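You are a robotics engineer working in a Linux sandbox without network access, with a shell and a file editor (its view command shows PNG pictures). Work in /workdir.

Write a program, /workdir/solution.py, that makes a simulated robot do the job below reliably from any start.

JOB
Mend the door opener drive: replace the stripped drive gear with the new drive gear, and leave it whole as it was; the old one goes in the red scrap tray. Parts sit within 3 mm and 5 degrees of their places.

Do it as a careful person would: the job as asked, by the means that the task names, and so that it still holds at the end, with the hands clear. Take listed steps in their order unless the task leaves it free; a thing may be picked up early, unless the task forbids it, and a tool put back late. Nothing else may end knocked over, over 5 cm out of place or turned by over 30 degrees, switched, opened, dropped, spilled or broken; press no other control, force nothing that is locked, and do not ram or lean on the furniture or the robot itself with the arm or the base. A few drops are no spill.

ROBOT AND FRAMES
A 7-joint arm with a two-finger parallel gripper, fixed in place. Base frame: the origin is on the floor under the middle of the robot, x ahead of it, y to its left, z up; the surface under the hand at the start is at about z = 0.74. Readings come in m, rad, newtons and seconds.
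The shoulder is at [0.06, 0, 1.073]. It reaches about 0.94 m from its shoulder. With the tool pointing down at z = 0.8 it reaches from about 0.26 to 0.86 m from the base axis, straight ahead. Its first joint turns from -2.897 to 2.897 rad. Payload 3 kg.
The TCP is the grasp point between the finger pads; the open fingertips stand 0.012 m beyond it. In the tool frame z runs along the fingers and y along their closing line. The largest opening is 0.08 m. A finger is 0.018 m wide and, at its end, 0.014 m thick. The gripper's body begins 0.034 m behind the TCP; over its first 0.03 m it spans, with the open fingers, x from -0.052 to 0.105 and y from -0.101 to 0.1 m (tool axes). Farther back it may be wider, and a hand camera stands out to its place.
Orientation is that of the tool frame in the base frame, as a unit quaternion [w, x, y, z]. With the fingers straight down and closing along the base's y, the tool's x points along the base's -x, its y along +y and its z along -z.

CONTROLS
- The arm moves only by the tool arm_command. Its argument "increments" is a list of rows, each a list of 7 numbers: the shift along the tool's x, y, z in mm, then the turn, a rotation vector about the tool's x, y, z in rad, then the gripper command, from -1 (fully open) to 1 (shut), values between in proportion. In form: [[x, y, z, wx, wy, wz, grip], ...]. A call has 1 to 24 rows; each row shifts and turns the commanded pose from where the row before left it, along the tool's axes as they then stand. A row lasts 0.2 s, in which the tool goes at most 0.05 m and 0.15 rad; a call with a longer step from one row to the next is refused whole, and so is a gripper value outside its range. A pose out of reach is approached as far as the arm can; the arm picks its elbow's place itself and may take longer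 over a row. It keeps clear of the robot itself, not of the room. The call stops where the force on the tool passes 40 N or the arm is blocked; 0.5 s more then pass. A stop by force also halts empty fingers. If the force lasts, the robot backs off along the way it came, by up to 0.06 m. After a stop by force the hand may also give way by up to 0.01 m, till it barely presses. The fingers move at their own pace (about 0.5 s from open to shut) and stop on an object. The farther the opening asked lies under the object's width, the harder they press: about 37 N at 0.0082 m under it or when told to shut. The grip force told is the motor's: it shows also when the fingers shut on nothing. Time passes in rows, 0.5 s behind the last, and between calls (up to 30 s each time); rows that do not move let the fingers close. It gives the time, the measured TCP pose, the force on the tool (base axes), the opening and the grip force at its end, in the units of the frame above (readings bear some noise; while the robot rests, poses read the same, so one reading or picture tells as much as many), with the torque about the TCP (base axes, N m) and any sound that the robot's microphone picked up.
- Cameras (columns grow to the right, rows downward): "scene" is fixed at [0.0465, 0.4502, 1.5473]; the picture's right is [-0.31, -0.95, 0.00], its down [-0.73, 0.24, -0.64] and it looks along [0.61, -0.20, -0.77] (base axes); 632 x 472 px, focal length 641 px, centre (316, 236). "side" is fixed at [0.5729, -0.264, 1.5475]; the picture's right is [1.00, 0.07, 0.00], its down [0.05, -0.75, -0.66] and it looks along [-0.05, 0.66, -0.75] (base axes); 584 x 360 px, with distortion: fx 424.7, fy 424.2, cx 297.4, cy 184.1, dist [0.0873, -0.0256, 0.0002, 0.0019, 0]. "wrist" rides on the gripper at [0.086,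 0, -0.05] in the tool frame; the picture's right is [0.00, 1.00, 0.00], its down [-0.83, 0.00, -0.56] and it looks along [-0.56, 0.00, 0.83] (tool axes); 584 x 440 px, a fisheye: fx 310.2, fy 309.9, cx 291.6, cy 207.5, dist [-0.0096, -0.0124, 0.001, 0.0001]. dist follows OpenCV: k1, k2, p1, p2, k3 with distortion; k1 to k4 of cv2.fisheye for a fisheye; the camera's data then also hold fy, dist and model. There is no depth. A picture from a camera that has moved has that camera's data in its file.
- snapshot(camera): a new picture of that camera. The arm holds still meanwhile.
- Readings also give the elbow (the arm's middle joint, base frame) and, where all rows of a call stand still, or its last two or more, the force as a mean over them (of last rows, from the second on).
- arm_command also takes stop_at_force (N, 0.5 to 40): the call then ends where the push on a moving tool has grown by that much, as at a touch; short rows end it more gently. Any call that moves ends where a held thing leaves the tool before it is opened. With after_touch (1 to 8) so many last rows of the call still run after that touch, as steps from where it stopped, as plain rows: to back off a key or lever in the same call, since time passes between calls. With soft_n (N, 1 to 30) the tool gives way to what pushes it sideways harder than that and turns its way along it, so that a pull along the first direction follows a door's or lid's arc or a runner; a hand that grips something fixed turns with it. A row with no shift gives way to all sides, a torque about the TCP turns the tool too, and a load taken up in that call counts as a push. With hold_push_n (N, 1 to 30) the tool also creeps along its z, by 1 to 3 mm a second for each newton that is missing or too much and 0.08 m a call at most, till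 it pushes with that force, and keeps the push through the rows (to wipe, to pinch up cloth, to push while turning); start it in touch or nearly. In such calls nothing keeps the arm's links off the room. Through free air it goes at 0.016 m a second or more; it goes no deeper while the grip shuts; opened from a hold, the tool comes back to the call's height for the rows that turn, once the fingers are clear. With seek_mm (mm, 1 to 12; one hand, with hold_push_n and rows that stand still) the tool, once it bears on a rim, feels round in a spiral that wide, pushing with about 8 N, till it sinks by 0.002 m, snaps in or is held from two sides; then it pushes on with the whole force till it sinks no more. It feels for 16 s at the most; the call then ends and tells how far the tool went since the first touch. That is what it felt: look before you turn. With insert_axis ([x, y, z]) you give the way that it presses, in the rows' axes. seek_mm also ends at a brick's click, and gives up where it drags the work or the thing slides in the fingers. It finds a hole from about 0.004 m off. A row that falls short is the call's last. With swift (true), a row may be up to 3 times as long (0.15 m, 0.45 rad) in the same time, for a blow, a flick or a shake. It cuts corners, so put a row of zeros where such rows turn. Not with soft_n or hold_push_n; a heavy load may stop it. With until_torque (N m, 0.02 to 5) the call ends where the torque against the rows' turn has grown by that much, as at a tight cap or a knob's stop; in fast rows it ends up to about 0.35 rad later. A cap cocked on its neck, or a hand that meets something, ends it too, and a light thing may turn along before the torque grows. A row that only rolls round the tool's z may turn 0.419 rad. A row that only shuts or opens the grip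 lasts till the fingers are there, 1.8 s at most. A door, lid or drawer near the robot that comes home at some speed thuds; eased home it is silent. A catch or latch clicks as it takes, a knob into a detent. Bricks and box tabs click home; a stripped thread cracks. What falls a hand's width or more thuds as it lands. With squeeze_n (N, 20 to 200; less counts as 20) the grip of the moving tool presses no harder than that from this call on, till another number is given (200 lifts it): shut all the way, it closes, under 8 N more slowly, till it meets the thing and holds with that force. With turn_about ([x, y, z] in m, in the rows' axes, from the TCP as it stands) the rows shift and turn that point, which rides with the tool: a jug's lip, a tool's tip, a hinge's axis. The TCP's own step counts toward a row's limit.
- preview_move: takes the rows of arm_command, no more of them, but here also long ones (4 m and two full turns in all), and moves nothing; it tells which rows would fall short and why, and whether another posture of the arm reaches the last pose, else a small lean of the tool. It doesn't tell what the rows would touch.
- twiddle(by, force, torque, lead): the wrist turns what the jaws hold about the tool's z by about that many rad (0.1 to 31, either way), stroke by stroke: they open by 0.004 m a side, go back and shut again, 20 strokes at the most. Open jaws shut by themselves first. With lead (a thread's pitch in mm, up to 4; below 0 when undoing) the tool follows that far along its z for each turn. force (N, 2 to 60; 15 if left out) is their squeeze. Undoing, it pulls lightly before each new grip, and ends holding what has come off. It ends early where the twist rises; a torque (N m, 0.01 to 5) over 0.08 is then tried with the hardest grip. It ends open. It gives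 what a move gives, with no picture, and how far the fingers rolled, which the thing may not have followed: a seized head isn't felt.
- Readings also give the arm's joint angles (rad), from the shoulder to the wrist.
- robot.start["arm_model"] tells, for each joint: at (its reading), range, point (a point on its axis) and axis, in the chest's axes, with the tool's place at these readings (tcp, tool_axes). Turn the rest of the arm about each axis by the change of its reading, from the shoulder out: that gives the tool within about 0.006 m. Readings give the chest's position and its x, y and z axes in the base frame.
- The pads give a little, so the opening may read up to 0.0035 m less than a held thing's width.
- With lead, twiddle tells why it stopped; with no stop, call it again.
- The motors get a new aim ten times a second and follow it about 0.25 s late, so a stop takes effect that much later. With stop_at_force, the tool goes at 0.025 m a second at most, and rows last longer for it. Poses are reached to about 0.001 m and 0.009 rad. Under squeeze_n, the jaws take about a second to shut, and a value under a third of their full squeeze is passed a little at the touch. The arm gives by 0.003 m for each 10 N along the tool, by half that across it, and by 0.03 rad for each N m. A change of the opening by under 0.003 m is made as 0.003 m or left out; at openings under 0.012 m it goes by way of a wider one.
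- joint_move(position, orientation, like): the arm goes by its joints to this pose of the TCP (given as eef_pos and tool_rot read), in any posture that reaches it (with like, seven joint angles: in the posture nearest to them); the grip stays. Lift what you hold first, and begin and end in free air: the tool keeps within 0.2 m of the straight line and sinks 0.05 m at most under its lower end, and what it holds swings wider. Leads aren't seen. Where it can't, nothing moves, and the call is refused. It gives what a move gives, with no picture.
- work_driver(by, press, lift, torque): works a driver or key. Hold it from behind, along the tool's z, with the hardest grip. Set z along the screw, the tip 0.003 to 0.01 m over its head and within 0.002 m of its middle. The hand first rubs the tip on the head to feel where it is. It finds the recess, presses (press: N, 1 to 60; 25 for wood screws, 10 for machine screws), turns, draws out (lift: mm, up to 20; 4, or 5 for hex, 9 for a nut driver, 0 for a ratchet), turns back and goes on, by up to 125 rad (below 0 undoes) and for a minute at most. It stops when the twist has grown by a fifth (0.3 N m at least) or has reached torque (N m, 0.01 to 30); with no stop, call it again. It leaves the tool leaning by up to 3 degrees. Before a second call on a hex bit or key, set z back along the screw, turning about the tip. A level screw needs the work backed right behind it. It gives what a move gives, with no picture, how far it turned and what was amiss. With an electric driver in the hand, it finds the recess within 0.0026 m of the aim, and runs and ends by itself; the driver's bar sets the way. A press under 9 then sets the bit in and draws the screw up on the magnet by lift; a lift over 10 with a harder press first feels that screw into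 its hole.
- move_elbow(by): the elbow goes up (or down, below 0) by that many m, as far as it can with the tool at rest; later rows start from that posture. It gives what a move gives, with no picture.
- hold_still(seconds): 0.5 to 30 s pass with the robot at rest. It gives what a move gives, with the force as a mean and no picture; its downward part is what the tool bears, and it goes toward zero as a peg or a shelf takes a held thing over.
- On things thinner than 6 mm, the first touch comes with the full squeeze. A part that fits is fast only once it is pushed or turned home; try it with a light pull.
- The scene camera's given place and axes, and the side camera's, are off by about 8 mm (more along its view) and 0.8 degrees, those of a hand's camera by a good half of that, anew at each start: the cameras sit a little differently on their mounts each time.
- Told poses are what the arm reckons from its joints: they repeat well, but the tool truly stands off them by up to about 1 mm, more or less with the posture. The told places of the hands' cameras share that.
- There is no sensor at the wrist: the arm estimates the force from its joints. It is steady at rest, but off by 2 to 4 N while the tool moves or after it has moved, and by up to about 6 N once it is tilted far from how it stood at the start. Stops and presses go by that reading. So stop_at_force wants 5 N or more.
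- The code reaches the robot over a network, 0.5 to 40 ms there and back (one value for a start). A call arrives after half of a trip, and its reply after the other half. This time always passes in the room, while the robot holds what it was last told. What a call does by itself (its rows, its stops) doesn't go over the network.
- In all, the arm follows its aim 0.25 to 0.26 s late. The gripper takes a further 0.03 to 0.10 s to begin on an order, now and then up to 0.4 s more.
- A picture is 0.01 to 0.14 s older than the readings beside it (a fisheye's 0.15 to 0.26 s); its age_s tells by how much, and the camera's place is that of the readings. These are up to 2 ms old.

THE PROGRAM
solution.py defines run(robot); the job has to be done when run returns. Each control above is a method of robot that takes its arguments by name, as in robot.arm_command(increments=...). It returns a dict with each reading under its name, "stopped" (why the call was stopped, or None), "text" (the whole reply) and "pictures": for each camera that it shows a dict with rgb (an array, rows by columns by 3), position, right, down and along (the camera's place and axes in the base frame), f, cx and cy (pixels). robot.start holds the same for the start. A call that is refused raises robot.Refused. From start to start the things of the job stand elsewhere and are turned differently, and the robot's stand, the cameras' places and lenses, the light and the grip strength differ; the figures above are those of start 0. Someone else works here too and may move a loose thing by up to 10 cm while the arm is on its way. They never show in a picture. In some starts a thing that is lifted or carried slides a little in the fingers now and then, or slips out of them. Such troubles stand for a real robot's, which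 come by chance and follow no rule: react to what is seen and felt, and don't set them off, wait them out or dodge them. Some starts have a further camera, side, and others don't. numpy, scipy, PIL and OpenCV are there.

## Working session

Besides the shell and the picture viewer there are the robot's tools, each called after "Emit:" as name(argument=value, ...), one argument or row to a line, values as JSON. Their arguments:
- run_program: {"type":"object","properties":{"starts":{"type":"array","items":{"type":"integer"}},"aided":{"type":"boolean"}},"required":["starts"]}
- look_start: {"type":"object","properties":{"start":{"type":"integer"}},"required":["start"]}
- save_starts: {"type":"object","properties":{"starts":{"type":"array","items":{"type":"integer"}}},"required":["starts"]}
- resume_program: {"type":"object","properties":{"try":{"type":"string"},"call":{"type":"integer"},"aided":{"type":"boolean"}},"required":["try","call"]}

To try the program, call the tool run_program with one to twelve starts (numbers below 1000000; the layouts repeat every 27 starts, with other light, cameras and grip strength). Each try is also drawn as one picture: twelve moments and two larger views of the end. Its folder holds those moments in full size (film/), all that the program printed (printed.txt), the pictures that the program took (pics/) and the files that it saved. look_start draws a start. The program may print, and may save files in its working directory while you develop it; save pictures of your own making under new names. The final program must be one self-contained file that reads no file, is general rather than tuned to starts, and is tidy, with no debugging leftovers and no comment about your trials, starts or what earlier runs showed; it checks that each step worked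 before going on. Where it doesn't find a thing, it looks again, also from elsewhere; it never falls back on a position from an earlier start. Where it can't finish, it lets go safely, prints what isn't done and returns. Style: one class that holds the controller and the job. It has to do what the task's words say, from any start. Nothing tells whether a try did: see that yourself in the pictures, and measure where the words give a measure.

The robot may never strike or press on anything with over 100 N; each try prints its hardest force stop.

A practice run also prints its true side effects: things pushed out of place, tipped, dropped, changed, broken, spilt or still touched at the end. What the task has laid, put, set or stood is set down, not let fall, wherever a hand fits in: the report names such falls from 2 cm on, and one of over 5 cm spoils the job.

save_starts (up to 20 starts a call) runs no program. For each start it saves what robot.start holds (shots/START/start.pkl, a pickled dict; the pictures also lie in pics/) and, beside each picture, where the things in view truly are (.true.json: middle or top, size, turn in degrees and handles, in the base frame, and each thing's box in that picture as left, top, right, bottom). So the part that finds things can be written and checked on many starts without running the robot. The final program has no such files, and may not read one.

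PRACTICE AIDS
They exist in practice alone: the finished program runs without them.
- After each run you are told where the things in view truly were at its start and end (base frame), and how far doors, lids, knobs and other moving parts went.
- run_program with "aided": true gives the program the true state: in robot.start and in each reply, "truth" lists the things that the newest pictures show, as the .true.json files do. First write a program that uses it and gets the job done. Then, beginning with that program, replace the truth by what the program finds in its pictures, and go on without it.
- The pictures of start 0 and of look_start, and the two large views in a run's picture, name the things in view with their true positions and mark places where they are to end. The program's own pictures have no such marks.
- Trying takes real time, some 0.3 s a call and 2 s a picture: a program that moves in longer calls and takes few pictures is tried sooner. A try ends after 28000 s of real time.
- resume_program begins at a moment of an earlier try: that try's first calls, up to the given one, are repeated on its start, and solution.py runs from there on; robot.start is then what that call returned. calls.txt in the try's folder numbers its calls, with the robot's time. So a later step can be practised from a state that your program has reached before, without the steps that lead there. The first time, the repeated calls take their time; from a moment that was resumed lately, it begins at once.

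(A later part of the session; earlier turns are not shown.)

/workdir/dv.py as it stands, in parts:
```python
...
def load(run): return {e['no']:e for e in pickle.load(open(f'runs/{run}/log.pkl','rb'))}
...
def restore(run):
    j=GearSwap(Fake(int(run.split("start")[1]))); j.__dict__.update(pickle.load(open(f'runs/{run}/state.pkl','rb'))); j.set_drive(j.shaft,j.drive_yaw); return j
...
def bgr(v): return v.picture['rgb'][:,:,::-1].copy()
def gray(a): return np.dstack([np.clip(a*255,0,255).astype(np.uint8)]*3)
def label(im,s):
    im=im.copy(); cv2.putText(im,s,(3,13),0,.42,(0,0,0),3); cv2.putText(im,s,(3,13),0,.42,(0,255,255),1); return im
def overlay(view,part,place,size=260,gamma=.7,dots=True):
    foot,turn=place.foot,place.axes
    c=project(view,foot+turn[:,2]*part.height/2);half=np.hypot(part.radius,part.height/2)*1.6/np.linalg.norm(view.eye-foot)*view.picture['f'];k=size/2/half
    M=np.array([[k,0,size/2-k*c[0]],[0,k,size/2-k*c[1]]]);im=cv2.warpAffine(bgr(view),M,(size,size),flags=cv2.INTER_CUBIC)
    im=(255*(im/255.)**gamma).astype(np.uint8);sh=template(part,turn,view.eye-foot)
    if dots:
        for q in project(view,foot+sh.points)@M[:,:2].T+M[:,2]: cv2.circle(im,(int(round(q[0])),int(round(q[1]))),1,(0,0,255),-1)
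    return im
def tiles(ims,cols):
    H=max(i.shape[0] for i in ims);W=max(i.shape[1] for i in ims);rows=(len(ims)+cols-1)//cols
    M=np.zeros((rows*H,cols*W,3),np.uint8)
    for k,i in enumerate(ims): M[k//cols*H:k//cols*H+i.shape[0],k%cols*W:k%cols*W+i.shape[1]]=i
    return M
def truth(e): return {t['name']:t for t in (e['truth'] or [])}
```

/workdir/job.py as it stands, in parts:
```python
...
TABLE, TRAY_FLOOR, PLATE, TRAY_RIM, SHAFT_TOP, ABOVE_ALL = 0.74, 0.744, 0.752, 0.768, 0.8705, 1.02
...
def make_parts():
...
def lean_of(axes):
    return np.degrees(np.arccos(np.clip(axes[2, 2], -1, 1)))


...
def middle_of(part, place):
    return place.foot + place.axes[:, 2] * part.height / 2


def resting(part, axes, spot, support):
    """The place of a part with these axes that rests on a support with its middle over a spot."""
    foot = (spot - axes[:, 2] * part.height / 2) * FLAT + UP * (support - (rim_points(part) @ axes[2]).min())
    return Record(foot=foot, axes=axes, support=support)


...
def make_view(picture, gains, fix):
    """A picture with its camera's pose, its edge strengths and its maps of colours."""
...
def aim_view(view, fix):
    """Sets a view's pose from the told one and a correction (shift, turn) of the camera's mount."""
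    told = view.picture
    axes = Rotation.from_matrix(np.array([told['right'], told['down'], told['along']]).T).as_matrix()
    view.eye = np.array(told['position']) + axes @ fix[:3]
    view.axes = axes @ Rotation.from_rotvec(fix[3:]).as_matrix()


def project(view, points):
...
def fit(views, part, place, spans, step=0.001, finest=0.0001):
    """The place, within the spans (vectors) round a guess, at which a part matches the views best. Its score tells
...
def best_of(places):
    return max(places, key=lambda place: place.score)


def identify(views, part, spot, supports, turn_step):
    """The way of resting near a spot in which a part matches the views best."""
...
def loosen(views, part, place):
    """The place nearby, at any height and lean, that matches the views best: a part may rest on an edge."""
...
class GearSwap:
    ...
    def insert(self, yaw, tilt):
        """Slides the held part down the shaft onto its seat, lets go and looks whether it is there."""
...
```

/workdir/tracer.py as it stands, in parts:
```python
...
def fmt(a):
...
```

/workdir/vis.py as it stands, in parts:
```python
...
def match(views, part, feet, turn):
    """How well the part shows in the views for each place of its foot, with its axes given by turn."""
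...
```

View /workdir/runs/040_start1016/film.png

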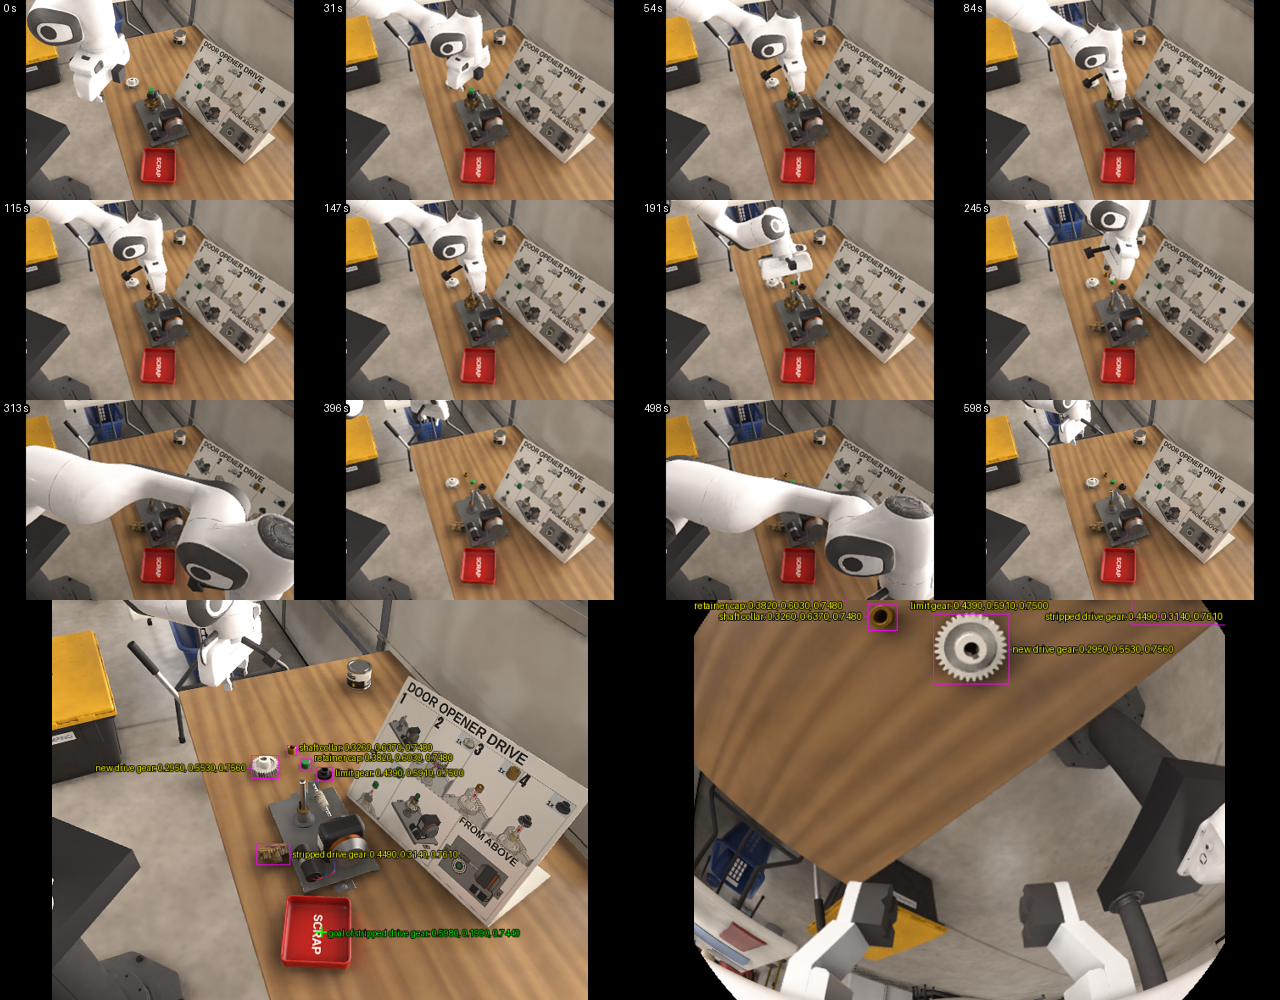

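```bash
cd /workdir; cat tracer.py; cat dv.py; cat hooks.py | head -60; sed -n 60,140p runs/040_start1016/calls.txt | tr '\n' ';'; ls runs/040_start1016/pics | grep png | tr '\n' ' '
```

```text
"""Development wrapper: runs job.py and writes trace.txt and log.pkl into the run's folder."""
import pickle, time, traceback, functools, importlib
import numpy as np
import job
np.set_printoptions(precision=4,suppress=True,linewidth=200)
def fmt(a):
    if isinstance(a,job.Record):
        if hasattr(a,'name'): return a.name
        if hasattr(a,'foot') and hasattr(a,'support'):
            return f"P({np.round(a.foot,4)} lean {job.lean_of(a.axes):.0f} brg {job.bearing(a.axes[:,2]):.0f} sup {a.support:.3f} sc {getattr(a,'score',-9):.2f})"
        if hasattr(a,'picture'): return f"view{a.picture.get('no')}"
        if hasattr(a,'middle'): return f"tray({a.middle} {job.bearing(a.axes[:,0]):.0f} {a.score:.2f})"
        return 'rec'
    if isinstance(a,(list,tuple)): return '('+', '.join(fmt(x) for x in a[:6])+')'
    if isinstance(a,np.ndarray): return str(np.round(a,4)) if a.size<=6 else 'arr'
    if isinstance(a,(float,np.floating)): return f'{a:.4g}'
    if callable(a): return getattr(a,'__name__','fn')
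    return str(a)[:40]
METHODS='survey find_drive calibrate find_tray sightings inspect on_shaft find still_there take_stock choose_grip approach grasp draw_off let_go check_hold put_down set_down park stand_up take_off set_aside restage pick_up make_room remove prepare scrap tray_pose put_on mount insert press_home persist withdraw look_at travel'.split()
def run(robot,hook=None,drop=0,most=4,only=None,state=None):
    out=open('trace.txt','w',buffering=1); log=[]; depth=[0]; n=[0]; stack=[]
    def say(s): out.write('  '*depth[0]+s+'\n')
    dropped={}; rng=np.random.default_rng(int(time.time()*1000)%2**31+int(abs(sum(robot.start['joint angles']))*1000))
    class Proxy:
        start=robot.start; Refused=robot.Refused
        def __getattr__(s,name):
            def call(**kw):
                rows=kw.get('increments',[])
                if (drop and j.held and j.gap==0 and len(rows)>=7 and len(kw)==1 and sum(dropped.values())<most and dropped.get(j.held.part.name,0)<2
                        and (not only or any(o in j.held.part.name for o in only))
                        and ('draw_off' not in stack or rng.random()<.3) and rng.random()<drop):
                    dropped[j.held.part.name]=dropped.get(j.held.part.name,0)+1
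                    k=int(rng.integers(2,min(len(rows)-1,19))); g=1-(j.reading['opening']+.007)/.04
                    kw=dict(increments=rows[:k]+[r_[:6]+[g] for r_ in rows[k:k+2]]+[[0]*6+[g]]*2+[[0]*6+[1]]); say(f'INJECT drop {j.held.part.name}')
                r=getattr(robot,name)(**kw); n[0]+=1
                if name=='snapshot':
                    for c,p in r['pictures'].items():
                        p['no']=n[0]
                        log.append(dict(no=n[0],cam=c,pic=p,tag='/'.join(stack),p=j.reading['eef_pos'],rot=j.reading['tool_rot'],opening=j.reading['opening'],truth=r.get('truth'),fix=j.fix.copy(),shaft=j.shaft.copy(),yaw=j.drive_yaw))
                    say(f'#{n[0]} snap')
                else:
                    o={k:v for k,v in kw.items() if k not in('increments','squeeze_n')}
                    say(f"#{n[0]} t={r['clock']:.0f} {name[:3]} {len(kw.get('increments',[]))}r {o or ''} -> {r['eef_pos']} F{r['force']} o{r['opening']} {r['stopped'] or ''} {r.get('heard') or ''}")
                    if 'heard' in r['text'] and not r.get('heard'): say('HEARD? '+str(list(r))+r['text'][-200:])
                return r
            return call
    def wrapm(name,f,method=True):
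        @functools.wraps(f)
        def g(*a,**k):
            say(f"> {name}({', '.join(fmt(x) for x in a[method:])})"); depth[0]+=1; stack.append(name); t=time.process_time()
            try: r=f(*a,**k)
            except Exception as e:
                depth[0]-=1; stack.pop(); say(f'! {name}: {e!r}'); raise
            depth[0]-=1; stack.pop()
            if r is not None: say(f'< {name} = {fmt(r)}'+(f' [{time.process_time()-t:.1f}s]' if time.process_time()-t>1 else ''))
            return r
        return g
    importlib.reload(job)
    for m in METHODS+getattr(job,'EXTRA',[]):
        if hasattr(job.GearSwap,m): setattr(job.GearSwap,m,wrapm(m,getattr(job.GearSwap,m)))
    for m in 'identify loosen keyway_yaw plate_yaw tray_in'.split(): setattr(job,m,wrapm(m,getattr(job,m),False))
    fit0=job.fit
    def fit(*a,**k):
        r=fit0(*a,**k)
        if stack and stack[-1] in('still_there','check_hold','find_drive'): say('fit '+fmt(r))
        return r
    job.fit=fit
    job.print=lambda *a:(say('PRINT '+' '.join(map(str,a))),'Trying' in a[0] or print(a[0][:60]))
    best0=job.best_of
    def best_of(p):
        r=best0(p)
        if stack and stack[-1]=='on_shaft': say('best '+fmt(r))
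        return r
    job.best_of=best_of
    if state:
        j=job.GearSwap.__new__(job.GearSwap); j.__dict__.update(pickle.load(open(f'/workdir/runs/{state}/state.pkl','rb'))); j.set_drive(j.shaft,j.drive_yaw)
        j.stack=j.new,j.collar,j.limit,j.cap; j.robot=Proxy(); j.reading=robot.hold_still(seconds=.5); j.prepare=lambda:None
    else: j=job.GearSwap(Proxy())
    try:
        (hook or (lambda j:j.run()))(j)
    except Exception:
        say(traceback.format_exc()); print(traceback.format_exc()[-600:])
    finally:
        say(f'cpu {time.process_time():.0f}')
        pickle.dump(log,open('log.pkl','wb'))
        pickle.dump({k:v for k,v in j.__dict__.items() if k not in('robot','grid','layout','prepare')},open('state.pkl','wb'))
import pickle, glob, time, sys
import numpy as np, cv2
import job
from job import *
from tracer import fmt
np.set_printoptions(precision=4,suppress=True,linewidth=200)
def load(run): return {e['no']:e for e in pickle.load(open(f'runs/{run}/log.pkl','rb'))}
class Fake:
    class Refused(Exception): pass
    def __init__(s,k): s.start=pickle.load(open(f"shots/{k if k<200 else k%27}/start.pkl","rb"))
def restore(run):
    j=GearSwap(Fake(int(run.split("start")[1]))); j.__dict__.update(pickle.load(open(f'runs/{run}/state.pkl','rb'))); j.set_drive(j.shaft,j.drive_yaw); return j
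def view_of(j,e):
    j.reading=dict(eef_pos=e['p'],tool_rot=e['rot'],opening=e['opening']); v=j.wrist_view(e['pic']); return v
def bgr(v): return v.picture['rgb'][:,:,::-1].copy()
def gray(a): return np.dstack([np.clip(a*255,0,255).astype(np.uint8)]*3)
def label(im,s):
    im=im.copy(); cv2.putText(im,s,(3,13),0,.42,(0,0,0),3); cv2.putText(im,s,(3,13),0,.42,(0,255,255),1); return im
def overlay(view,part,place,size=260,gamma=.7,dots=True):
    foot,turn=place.foot,place.axes
    c=project(view,foot+turn[:,2]*part.height/2);half=np.hypot(part.radius,part.height/2)*1.6/np.linalg.norm(view.eye-foot)*view.picture['f'];k=size/2/half
    M=np.array([[k,0,size/2-k*c[0]],[0,k,size/2-k*c[1]]]);im=cv2.warpAffine(bgr(view),M,(size,size),flags=cv2.INTER_CUBIC)
    im=(255*(im/255.)**gamma).astype(np.uint8);sh=template(part,turn,view.eye-foot)
    if dots:
        for q in project(view,foot+sh.points)@M[:,:2].T+M[:,2]: cv2.circle(im,(int(round(q[0])),int(round(q[1]))),1,(0,0,255),-1)
    return im
def tiles(ims,cols):
    H=max(i.shape[0] for i in ims);W=max(i.shape[1] for i in ims);rows=(len(ims)+cols-1)//cols
    M=np.zeros((rows*H,cols*W,3),np.uint8)
    for k,i in enumerate(ims): M[k//cols*H:k//cols*H+i.shape[0],k%cols*W:k%cols*W+i.shape[1]]=i
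    return M
def truth(e): return {t['name']:t for t in (e['truth'] or [])}
import numpy as np, job
from job import UP
def plant(j,part,u,n,yaw=90):
    """Practice only: lets a part go over a spot of the drive, as low as the hand gets."""
    if part.mounted: j.take_off(part)
    else: j.pick_up(part,lambda y,t:abs(t)/20)
    spot=j.shaft+j.drive@[u,n,0]; tilt=j.pose[2]; rel=job.cv2.dilate(j.relief(),job.disc(2)); pts=j.bulk()
    z,y=min((j.lowest(rel,pts,(spot,j.drive_yaw+y,tilt)),y) for y in range(30,200,15))
    j.travel((spot+UP*(z+.04),j.drive_yaw+y,tilt)); j.move((spot+UP*(z+.004),j.drive_yaw+y,tilt),.005,stop_at_force=6)
    part.seen=j.tcp; j.held=None; j.set_jaws(j.reading['opening']+.006); j.nudge(UP*.04,stride=.01)
    job.print(f'Trying planted {part.name} {u} {n}')
def tight(plan):
    def hook(j):
        j.survey()
        for k,spots in plan:
            part=j.parts[k]
            for s in spots:
                plant(j,part,*s)
                try: j.persist(j.set_aside,part)
                except RuntimeError as e: job.print('FAILED '+str(e)); return
    return hook
def dragtest(j):
    j.survey(); part=j.cap
    plant(j,part,-.052,-.035)
    for tilt,press,way in ((0,.0015,(0,-.01,0)),(20,.0015,(0,.01,0)),(50,.0015,(0,-.01,0)),(50,.003,(0,.01,0)),(50,.0015,(-.008,0,0)),(0,.003,(0,-.01,0))):
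        part.seen=j.shaft+j.drive@[-.055,-.035,0]; j.find(part); before=(part.place.foot-j.shaft)@j.drive
        top=part.place.foot+UP*part.height; yaw=j.drive_yaw+180; off=job.hand_points(0)@job.attitude(yaw,tilt).T
        point=top-off[off[:,2]<off[:,2].min()+.001].mean(0); j.gap=0
        j.travel((point+UP*.02,yaw,tilt)); j.move((point-UP*.004,yaw,tilt),.003,stop_at_force=6); a=j.tcp
        j.nudge(j.drive@way-UP*press,stride=.002) if 0 else j.follow([(a-UP*press,yaw,tilt)]*2+j.between((a-UP*press,yaw,tilt),(a-UP*press+j.drive@way,yaw,tilt),.002))
        F=j.force; b=j.tcp; j.nudge(UP*.05,stride=.01); j.set_jaws(.04); v=j.look()
        p=job.fit([v],part,part.place,job.LEVEL[:2]*.015)
        job.print(f'{tilt} {press} {np.round((b-a)@j.drive*1000,1)} {np.round((p.foot-part.place.foot)@j.drive*1000,1)} F{F[2]}')
def pocket(plan):
    def hook(j):
        for k,spot in plan:
            part=j.parts[k]; plant(j,part,*spot)
            try:
                for p in j.stack: j.persist(j.mount,p)
            except RuntimeError as e: job.print('FAILED '+str(e)); return
    return hook
60 129.3 s arm_command;61 129.3 s snapshot;62 132.4 s arm_command;63 132.5 s snapshot;64 133.7 s arm_command;65 134.6 s arm_command;66 135.5 s arm_command;67 138.6 s arm_command;68 139.9 s arm_command;69 143.5 s arm_command;70 144.9 s arm_command;71 146.9 s arm_command;72 146.9 s snapshot;73 150.8 s arm_command;74 150.8 s snapshot;75 153.3 s arm_command;76 153.3 s snapshot;77 156.3 s arm_command;78 156.3 s snapshot;79 159.7 s arm_command;80 159.7 s snapshot;81 160.9 s arm_command;82 161.8 s arm_command;83 162.8 s arm_command;84 165.9 s arm_command;85 166.8 s arm_command;86 171.5 s arm_command;87 177.4 s arm_command;88 179.1 s arm_command;89 180.7 s arm_command;90 183.8 s arm_command;91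 184.5 s arm_command;92 186.4 s arm_command;93 186.4 s snapshot;94 191.2 s arm_command;95 191.2 s snapshot;96 192.4 s arm_command;97 196.2 s arm_command;98 197.4 s arm_command;99 202.7 s arm_command;100 203.8 s arm_command;101 209.5 s arm_command;102 210.0 s arm_command;103 210.9 s arm_command;104 213.9 s arm_command;105 213.9 s snapshot;106 218.3 s arm_command;107 218.3 s snapshot;108 223.4 s arm_command;109 223.4 s snapshot;110 231.0 s arm_command;111 231.0 s snapshot;112 236.0 s arm_command;113 236.0 s snapshot;114 244.8 s arm_command;115 244.8 s snapshot;116 249.0 s arm_command;117 249.0 s snapshot;118 254.0 s arm_command;119 254.0 s snapshot;120 261.5 s arm_command;121 261.5 s snapshot;122 266.5 s arm_command;123 266.5 s snapshot;124 275.2 s arm_command;125 276.5 s arm_command;126 276.5 s snapshot;127 282.6 s arm_command;128 282.6 s snapshot;129 286.1 s arm_command;130 286.1 s snapshot;131 292.5 s arm_command;132 292.5 s snapshot;133 297.5 s arm_command;134 297.5 s snapshot;135 307.1 s arm_command;136 307.8 s arm_command;137 307.8 s snapshot;138 312.6 s arm_command;139 312.6 s snapshot;140 317.6 s arm_command;000_scene.png 000_side.png 000_wrist.png 002_wrist.png 005_wrist.png 007_wrist.png 012_wrist.png 014_wrist.png 017_wrist.png 020_wrist.png 024_wrist.png 027_wrist.png 029_wrist.png 032_wrist.png 034_wrist.png 039_wrist.png 042_wrist.png 045_wrist.png 062_wrist.png 065_wrist.png 079_wrist.png 081_wrist.png 092_wrist.png 094_wrist.png 096_wrist.png 099_wrist.png 101_wrist.png 116_wrist.png 119_wrist.png 131_wrist.png 133_wrist.png 135_wrist.png 138_wrist.png 140_wrist.png 143_wrist.png 145_wrist.png 147_wrist.png 150_wrist.png 152_wrist.png 156_wrist.png 158_wrist.png 160_wrist.png 163_wrist.png 165_wrist.png 168_wrist.png 171_wrist.png 173_wrist.png 175_wrist.png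 178_wrist.png 180_wrist.png 182_wrist.png 185_wrist.png 187_wrist.png 189_wrist.png 192_wrist.png 194_wrist.png 196_wrist.png 198_wrist.png 201_wrist.png 203_wrist.png 205_wrist.png 207_wrist.png 210_wrist.png 212_wrist.png 214_wrist.png 216_wrist.png 219_wrist.png 221_wrist.png 223_wrist.png 225_wrist.png 228_wrist.png 230_wrist.png 232_wrist.png 234_wrist.png 236_wrist.png 239_wrist.png 242_wrist.png 245_wrist.png 247_wrist.png 250_wrist.png 253_wrist.png 255_wrist.png 258_wrist.png 261_wrist.png 264_wrist.png 267_wrist.png 269_wrist.png 272_wrist.png 274_wrist.png 
```

```bash
cd /workdir; cat > v1016.py <<'E'
from dv import *
import json
ims=[]
for n in (131,133,135,138,140,143,145,147,150,152,156,158):
    p=json.load(open(f'runs/040_start1016/pics/{n:03d}_wrist.json')); p['rgb']=cv2.imread(f'runs/040_start1016/pics/{n:03d}_wrist.png')[:,:,::-1]
    v=Record(picture=p); aim_view(v,np.zeros(6))
    spot=np.array([.449,.314,.761]); c=project(v,spot); half=.07/np.linalg.norm(v.eye-spot)*p['f']; k=160/half
    M=np.array([[k,0,160-k*c[0]],[0,k,160-k*c[1]]])
    ims.append(label(cv2.warpAffine(bgr(v),M,(320,320),flags=cv2.INTER_CUBIC),f'{n} d{np.linalg.norm(v.eye-spot):.2f} {c.round()}'))
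cv2.imwrite('m1016.png',tiles(ims,4))
E
python v1016.py
```

```text
(no output)
```

View /workdir/m1016.png

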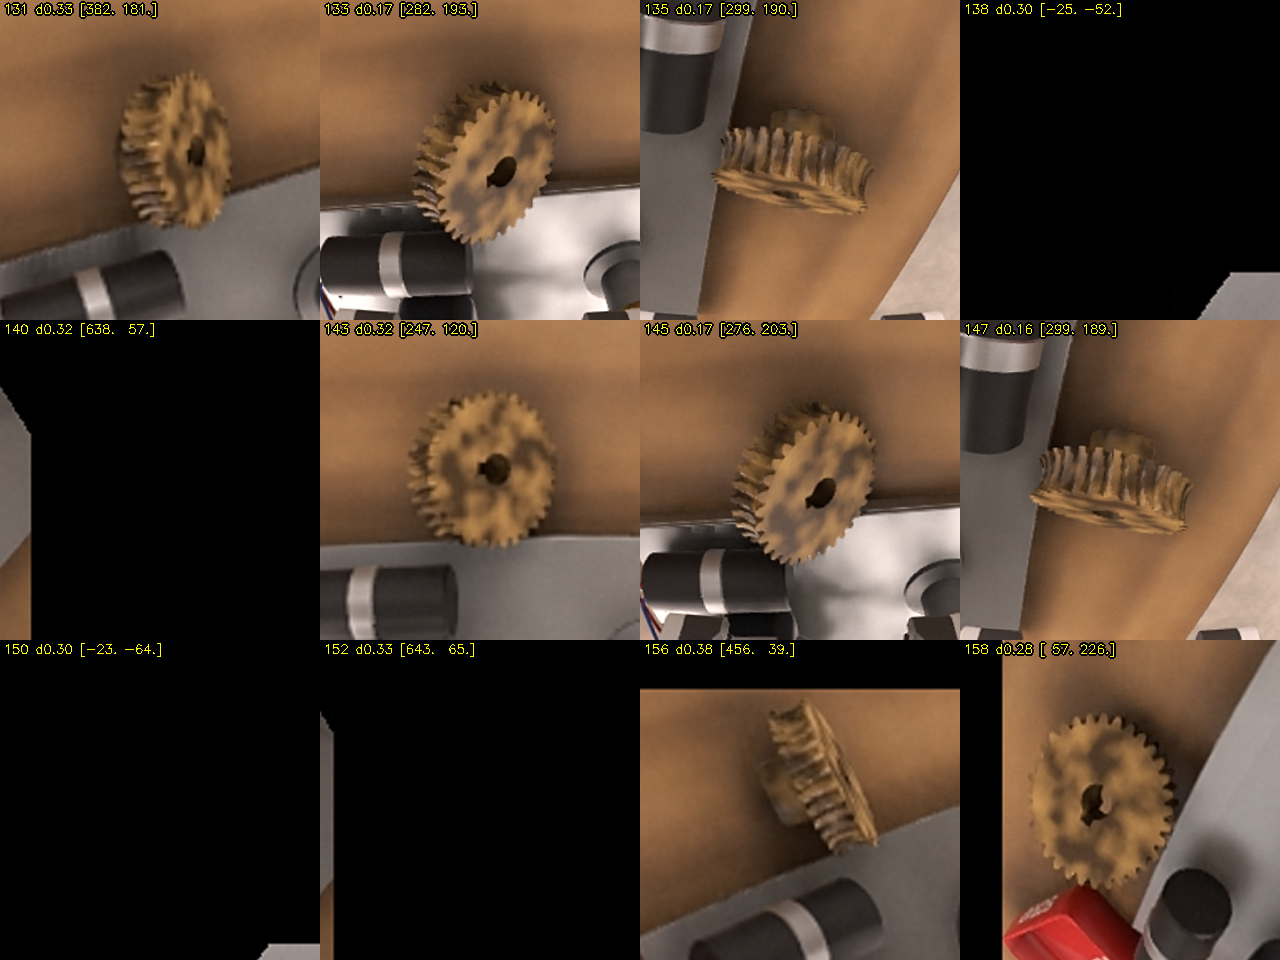

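```bash
cd /workdir; cat > solution.py <<'E'
import sys; sys.path.insert(0,'/workdir')
import tracer
def run(robot): tracer.run(robot)
E
```

```text
(no output)
```

Emit:
run_program(
  starts=[1016],
  aided=true,
)

```text
start 1016: the program ran to its end; ended at 336 s after 169 calls; force stops 0; side effects: none; picture: runs/042_start1016/film.png
truly, at the start (base frame, m): new drive gear middle [0.295, 0.553, 0.756], turned -148.0 degrees; shaft collar middle [0.46, 0.431, 0.831], turned -45.0 degrees; limit gear middle [0.46, 0.431, 0.849], turned -45.0 degrees; retainer cap middle [0.46, 0.431, 0.869], turned -45.0 degrees; stripped drive gear middle [0.46, 0.431, 0.806], turned -135.0 degrees; red scrap tray top [0.598, 0.199, 0.744], turned -68.0 degrees; scrap tray middle [0.598, 0.199, 0.754], turned -68.0 degrees
truly, at the end (base frame, m): new drive gear middle [0.46, 0.432, 0.806], turned -135.0 degrees; shaft collar middle [0.46, 0.431, 0.831], turned -45.0 degrees; limit gear middle [0.459, 0.431, 0.849], turned -45.0 degrees; retainer cap middle [0.46, 0.431, 0.869], turned -45.0 degrees; stripped drive gear middle [0.596, 0.201, 0.76], turned 100.0 degrees; red scrap tray top [0.598, 0.199, 0.744], turned -68.0 degrees; scrap tray middle [0.598, 0.199, 0.754], turned -68.0 degrees; leaflet middle [0.742, 0.528, 0.873], turned -30.0 degrees
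The drive is mended and the stripped gear is in the scrap tr
```

```bash
cd /workdir; cat > s1016.py <<'E'
from dv import *
import json
j=restore('042_start1016')
def V(n):
    p=json.load(open(f'runs/040_start1016/pics/{n:03d}_wrist.json')); p['rgb']=np.ascontiguousarray(cv2.imread(f'runs/040_start1016/pics/{n:03d}_wrist.png')[:,:,::-1])
    return make_view(p,j.gains['wrist'],j.fix)
part=j.old; ims=[]
for pair in ((133,135),(145,147)):
    views=[V(n) for n in pair]; spot=np.array([.449,.314,.761])
    place=identify(views,part,spot,[TABLE],20); print('ident',fmt(place),place.tint)
    for each in (place,resting(part,LEVEL,middle_of(part,place),TABLE+part.radius/4)):
        q=loosen(views,part,each); print('  loose',fmt(q),q.tint)
    for v in views:
        print('   single',fmt(fit([v],part,place,LEVEL[:2]*.001)))
        ims.append(overlay(v,part,place,320)); 
        w=Record(**vars(v)); w.picture=dict(v.picture,rgb=gray(v.colours['brown'])); ims.append(overlay(w,part,place,320))
cv2.imwrite('m1016.png',tiles(ims,4))
E
python s1016.py
```

```text
ident P([0.4363 0.32   0.7735] lean 136 brg -37 sup 0.740 sc 0.34) 0.9056855738162994
  loose P([0.4407 0.3221 0.7737] lean 142 brg -46 sup 0.740 sc 0.35) 0.8872098326683044
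  loose P([0.4407 0.3179 0.7411] lean 22 brg -11 sup 0.740 sc 0.24) 0.8452154397964478
   single P([0.4359 0.3202 0.7735] lean 136 brg -37 sup 0.740 sc 0.32)
   single P([0.4362 0.3203 0.7735] lean 136 brg -37 sup 0.740 sc 0.36)
ident P([0.4406 0.3223 0.7735] lean 136 brg -43 sup 0.740 sc 0.33) 0.8799976408481598
  loose P([0.4411 0.3223 0.7735] lean 140 brg -47 sup 0.740 sc 0.35) 0.8863312900066376
  loose P([0.4393 0.3197 0.7356] lean 19 brg -22 sup 0.740 sc 0.22) 0.845562070608139
   single P([0.4402 0.3222 0.7735] lean 136 brg -43 sup 0.740 sc 0.31)
   single P([0.4404 0.3215 0.7735] lean 136 brg -43 sup 0.740 sc 0.37)
```

View /workdir/m1016.png

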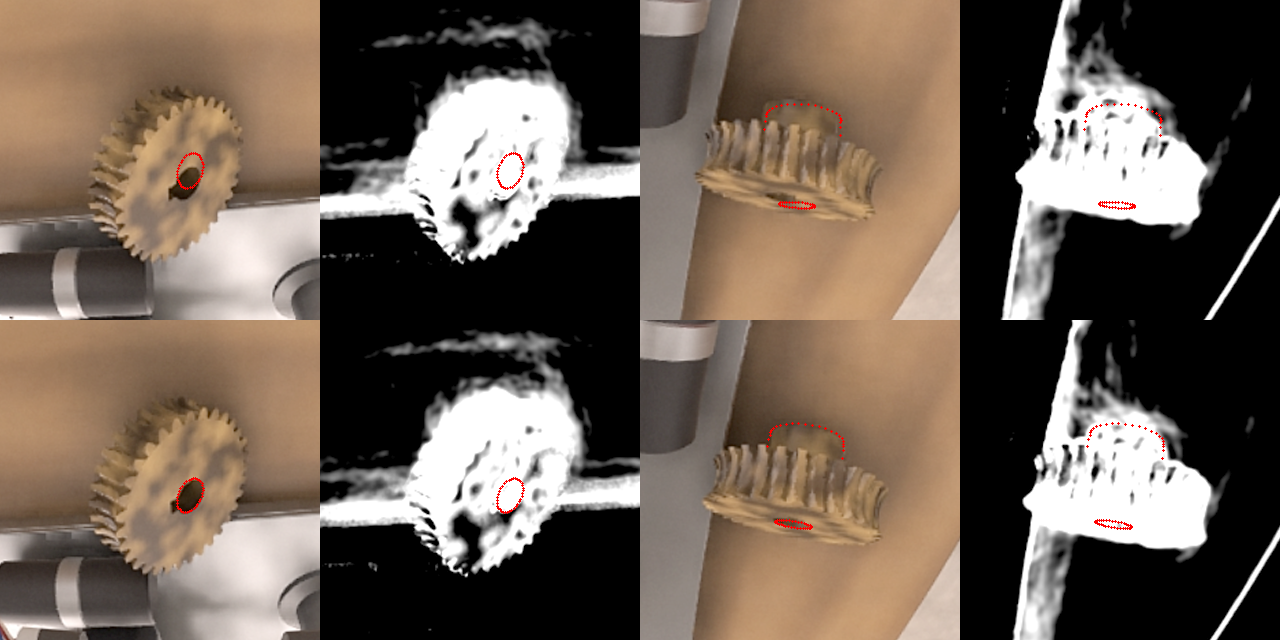

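```bash
cd /workdir; nproc; grep -A8 "> inspect(" runs/038_start307/trace.txt | head -60 | cut -c1-200; cat > insp_stats.py <<'E'
from dv import *
import re, os
from multiprocessing import Pool
def events(run):
    lines=open(f'runs/{run}/trace.txt').read().split('\n'); out=[]
    for i,l in enumerate(lines):
        m=re.match(r'( *)> inspect\((.*?), P\(\[(.*?)\] lean (\d+) brg (-?\d+)',l)
        if not m: continue
        snaps=[]; res=None; ident=None
        for k in lines[i+1:]:
            if not k.startswith(m[1]+' '): res=k.strip(); break
            s=re.search(r'#(\d+) snap',k)
            if s: snaps.append(int(s[1]))
            s=re.search(r'> identify\(.*\), .*?, \[(.*?)\], \((.*?)\), 20',k)
            if s: ident=(np.array(s[1].split(),float),[float(x) for x in s[2].split(',')])
        if len(snaps)==2 and ident: out.append((m[2],snaps,ident,res))
    return out
def work(run):
    cv2.setNumThreads(1)
    try: ev=events(run)
    except Exception: return []
    if not ev: return []
    try: j=restore(run); log=load(run)
    except Exception as e: return []
    rows=[]
    for name,snaps,(spot,sup),res in ev:
        part=next(p for p in make_parts() if p.name==name)
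        views=[make_view(log[n]['pic'],j.gains['wrist'],log[n]['fix']) for n in snaps]
        place=identify(views,part,spot,sup,20)
        t={**truth(log[snaps[0]]),**truth(log[snaps[1]])}.get(name)
        if log[snaps[0]]['truth'] is None: continue
        err=np.linalg.norm(np.array(t['middle'])-middle_of(part,place)) if t else 9
        best=place
        if place.score<.45:
            best=best_of([place,*(loosen(views,part,e) for e in (place,resting(part,LEVEL,middle_of(part,place),TABLE+part.radius/4)))])
        rows.append((run,snaps[0],name,place.score,place.tint,lean_of(place.axes),err,best.score,best.tint,res))
    return rows
if __name__=='__main__':
    runs=sorted(os.path.basename(p) for p in glob.glob('runs/0[234]*') if os.path.exists(p+'/log.pkl') and os.path.exists(p+'/state.pkl'))
    with Pool(os.cpu_count()) as p: rows=sum(p.map(work,runs,1),[])
    pickle.dump(rows,open('insp_stats.pkl','wb')); print(len(rows))
E
OMP_NUM_THREADS=1 OPENBLAS_NUM_THREADS=1 timeout 570 python insp_stats.py
```

```text
2
      > inspect(new drive gear, P([0.4059 0.3974 0.74  ] lean 0 brg 0 sup 0.740 sc 0.85))
        > look_at([0.4059 0.3974 0.7565], 0.173, 0, ((0, 32), (45, -25), (0, 45), (-15, 52)))
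          > travel(([0.4022 0.3932 0.8532], 48.95, 0))
            #28 t=61 arm 10r  -> [0.4024, 0.3937, 0.8536] F[0.3, -0.7, 0.7] o0.044  
          #29 snap
        < look_at = view29
        > look_at([0.4059 0.3974 0.7565], 0.173, 110, ((0, 32), (45, -25), (0, 45), (-15, 52)))
          > travel(([0.4112 0.3954 0.8532], 159, 0))
            #30 t=66 arm 21r  -> [0.4107, 0.3956, 0.8531] F[0.3, -0.7, 0.2] o0.044  
--
      > inspect(new drive gear, P([0.4518 0.3481 0.74  ] lean 0 brg 0 sup 0.740 sc 0.84))
        > look_at([0.4518 0.3481 0.7565], 0.173, 0, ((0, 32), (45, -25), (0, 45), (-15, 52)))
          > travel(([0.4476 0.3443 0.8532], 41.6, 0))
            #97 t=204 arm 11r  -> [0.4479, 0.3445, 0.8529] F[0.5, 0.7, -0.2] o0.0444  
          #98 snap
        < look_at = view98
        > look_at([0.4518 0.3481 0.7565], 0.173, 110, ((0, 32), (45, -25), (0, 45), (-15, 52)))
          > travel(([0.4568 0.3454 0.8545], 151.6, 0))
            #99 t=209 arm 21r  -> [0.4568, 0.3454, 0.8544] F[-0.4, -0.9, 0.2] o0.0444  
--
      > inspect(new drive gear, P([0.6323 0.3343 0.7715] lean 90 brg -108 sup 0.740 sc 0.26))
        > look_at([0.6272 0.3186 0.7715], 0.173, 110, ((0, 32), (45, -25), (0, 45), (-15, 52)))
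          > travel(([0.6316 0.3149 0.878 ], 139.3, 0))
            #123 t=260 arm 19r  -> [0.6318, 0.3153, 0.8782] F[0.1, 1.1, -0.8] o0.0444  
          #124 snap
        < look_at = view124
        > look_at([0.6272 0.3186 0.7715], 0.173, 165, ((0, 32), (45, -25), (0, 45), (-15, 52)))
          > travel(([0.6327 0.32   0.878 ], 194.3, 0))
            #125 t=263 arm 13r  -> [0.6328, 0.3205, 0.878] F[0.2, 1.6, 0.0] o0.0444  
--
      > inspect(new drive gear, P([0.5366 0.4913 0.7835] lean 90 brg 52 sup 0.752 sc 0.25))
        > look_at([0.5469 0.5043 0.7835], 0.173, -55, ((0, 32), (45, -25), (0, 45), (-15, 52)))
          > travel(([0.5412 0.5052 0.8802], -9.004, 0))
            #127 t=272 arm 24r  -> [0.566, 0.4559, 0.8804] F[1.2, 0.6, -0.8] o0.0444  
            #128 t=274 arm 11r  -> [0.5415, 0.505, 0.88] F[-0.3, -1.6, 0.7] o0.0444  
          #129 snap
        < look_at = view129
        > look_at([0.5469 0.5043 0.7835], 0.173, 110, ((0, 32), (45, -25), (0, 45), (-15, 52)))
          > travel(([0.552  0.502  0.8802], 156, 0))
--
      > inspect(new drive gear, P([0.5383 0.4884 0.7835] lean 90 brg 72 sup 0.752 sc 0.24))
        > look_at([0.5434 0.5041 0.7835], 0.173, -55, ((0, 32), (45, -25), (0, 45), (-15, 52)))
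          > travel(([0.5378 0.5049 0.8802], -8.813, 0))
            #135 t=294 arm 13r  -> [0.5379, 0.5043, 0.8804] F[0.8, -0.5, -0.2] o0.0444  
          #136 snap
        < look_at = view136
        > look_at([0.5434 0.5041 0.7835], 0.173, 110, ((0, 32), (45, -25), (0, 45), (-15, 52)))
          > travel(([0.5486 0.5018 0.8802], 156.2, 0))
            #137 t=299 arm 24r  -> [0.5486, 0.5022, 0.8803] F[0.2, -0.8, -1.1] o0.0444  
--
      > inspect(new drive gear, P([0.4842 0.4351 0.7855] lean 136 brg -142 sup 0.752 sc 0.24))
        > look_at([0.4752 0.428  0.7736], 0.173, 0, ((0, 32), (45, -25), (0, 45), (-15, 52)))
          > travel(([0.4713 0.4239 0.8703], 45.85, 0))
            #140 t=309 arm 21r  -> [0.4721, 0.4237, 0.8698] F[-0.3, 0.8, 0.6] o0.0444  
          #141 snap
        < look_at = view141
        > look_at([0.4752 0.428  0.7736], 0.173, 110, ((0, 32), (45, -25), (0, 45), (-15, 52)))
          > travel(([0.4804 0.4257 0.8703], 155.9, 0))
            #142 t=314 arm 21r  -> [0.4796, 0.4261, 0.8703] F[0.9, 1.8, -0.6] o0.0444  
--multiprocessing.pool.RemoteTraceback: 
"""
Traceback (most recent call last):
  File "/workdir/insp_stats.py", line 32, in work
    err=np.linalg.norm(np.array(t['middle'])-middle_of(part,place)) if t else 9
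                                ~^^^^^^^^^^
KeyError: 'middle'
"""

The above exception was the direct cause of the following exception:

Traceback (most recent call last):
  File "/workdir/insp_stats.py", line 40, in <module>
    with Pool(os.cpu_count()) as p: rows=sum(p.map(work,runs,1),[])
                                             ~~~~~^^^^^^^^^^^^^
KeyError: 'middle'
```

```bash
cd /workdir; python - <<'E'
from dv import *
log=load('038_start306')
for n in list(log)[20:23]: print(log[n]['truth'])
E
```

```text
[{'name': 'new drive gear', 'centre': [0.398, 0.523, 0.756], 'size': [0.063, 0.063, 0.033], 'yaw': 147.0, 'tilt': 0, 'foot_top_z': [0.74, 0.773]}, {'name': 'shaft collar', 'centre': [0.371, 0.428, 0.748], 'size': [0.021, 0.021, 0.016], 'yaw': -45.0, 'tilt': 0, 'foot_top_z': [0.74, 0.756]}, {'name': 'limit gear', 'centre': [0.575, 0.452, 0.75], 'size': [0.033, 0.033, 0.02], 'yaw': -45.0, 'tilt': 0, 'foot_top_z': [0.74, 0.76]}, {'name': 'retainer cap', 'centre': [0.474, 0.485, 0.748], 'size': [0.023, 0.023, 0.017], 'yaw': -45.0, 'tilt': 0, 'foot_top_z': [0.74, 0.757]}, {'name': 'stripped drive gear', 'centre': [0.495, 0.325, 0.806], 'size': [0.063, 0.063, 0.033], 'yaw': -135.0, 'tilt': 0, 'foot_top_z': [0.79, 0.823]}, {'name': 'red scrap tray', 'top': [0.675, 0.051, 0.744], 'size': [0.12, 0.11], 'yaw': -15.0}, {'name': 'leaflet', 'centre': [0.713, 0.53, 0.873], 'size': [0.42, 0.193, 0.265], 'yaw': -39.0, 'tilt': 0, 'foot_top_z': [0.74, 1.005]}, {'name': 'scrap tray', 'centre': [0.675, 0.051, 0.754], 'size': [0.13, 0.12, 0.028], 'yaw': -15.0, 'tilt': 0, 'foot_top_z': [0.74, 0.768]}]
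[{'name': 'new drive gear', 'centre': [0.398, 0.523, 0.756], 'size': [0.063, 0.063, 0.033], 'yaw': 147.0, 'tilt': 0, 'foot_top_z': [0.74, 0.773]}, {'name': 'shaft collar', 'centre': [0.371, 0.428, 0.748], 'size': [0.021, 0.021, 0.016], 'yaw': -45.0, 'tilt': 0, 'foot_top_z': [0.74, 0.756]}, {'name': 'limit gear', 'centre': [0.575, 0.452, 0.75], 'size': [0.033, 0.033, 0.02], 'yaw': -45.0, 'tilt': 0, 'foot_top_z': [0.74, 0.76]}, {'name': 'retainer cap', 'centre': [0.474, 0.485, 0.748], 'size': [0.023, 0.023, 0.017], 'yaw': -45.0, 'tilt': 0, 'foot_top_z': [0.74, 0.757]}, {'name': 'stripped drive gear', 'centre': [0.451, 0.211, 0.756], 'size': [0.063, 0.063, 0.033], 'yaw': -130.0, 'tilt': 0, 'foot_top_z': [0.74, 0.773]}, {'name': 'red scrap tray', 'top': [0.675, 0.051, 0.744], 'size': [0.12, 0.11], 'yaw': -15.0}, {'name': 'scrap tray', 'centre': [0.675, 0.051, 0.754], 'size': [0.13, 0.12, 0.028], 'yaw': -15.0, 'tilt': 0, 'foot_top_z': [0.74, 0.768]}, {'name': 'leaflet', 'centre': [0.713, 0.53, 0.873], 'size': [0.42, 0.193, 0.265], 'yaw': -39.0, 'tilt': 0, 'foot_top_z': [0.74, 1.005]}]
[{'name': 'new drive gear', 'centre': [0.398, 0.523, 0.756], 'size': [0.063, 0.063, 0.033], 'yaw': 147.0, 'tilt': 0, 'foot_top_z': [0.74, 0.773]}, {'name': 'shaft collar', 'centre': [0.371, 0.428, 0.748], 'size': [0.021, 0.021, 0.016], 'yaw': -45.0, 'tilt': 0, 'foot_top_z': [0.74, 0.756]}, {'name': 'limit gear', 'centre': [0.575, 0.452, 0.75], 'size': [0.033, 0.033, 0.02], 'yaw': -45.0, 'tilt': 0, 'foot_top_z': [0.74, 0.76]}, {'name': 'retainer cap', 'centre': [0.474, 0.485, 0.748], 'size': [0.023, 0.023, 0.017], 'yaw': -45.0, 'tilt': 0, 'foot_top_z': [0.74, 0.757]}, {'name': 'stripped drive gear', 'centre': [0.451, 0.211, 0.756], 'size': [0.063, 0.063, 0.033], 'yaw': -130.0, 'tilt': 0, 'foot_top_z':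 [0.74, 0.773]}, {'name': 'red scrap tray', 'top': [0.675, 0.051, 0.744], 'size': [0.12, 0.11], 'yaw': -15.0}, {'name': 'scrap tray', 'centre': [0.675, 0.051, 0.754], 'size': [0.13, 0.12, 0.028], 'yaw': -15.0, 'tilt': 0, 'foot_top_z': [0.74, 0.768]}, {'name': 'leaflet', 'centre': [0.713, 0.53, 0.873], 'size': [0.42, 0.193, 0.265], 'yaw': -39.0, 'tilt': 0, 'foot_top_z': [0.74, 1.005]}]
```

```bash
cd /workdir; sed -i "s/t\['middle'\]/t['centre']/" insp_stats.py; sed -i "s/        if log\[snaps\[0\]\]\['truth'\] is None: continue/        if log[snaps[0]]['truth'] is None or (t and 'centre' not in t): continue/" insp_stats.py; time OMP_NUM_THREADS=1 OPENBLAS_NUM_THREADS=1 python insp_stats.py
```

```text
440
real	7m59.322s
user	14m15.936s
sys	0m5.297s
```

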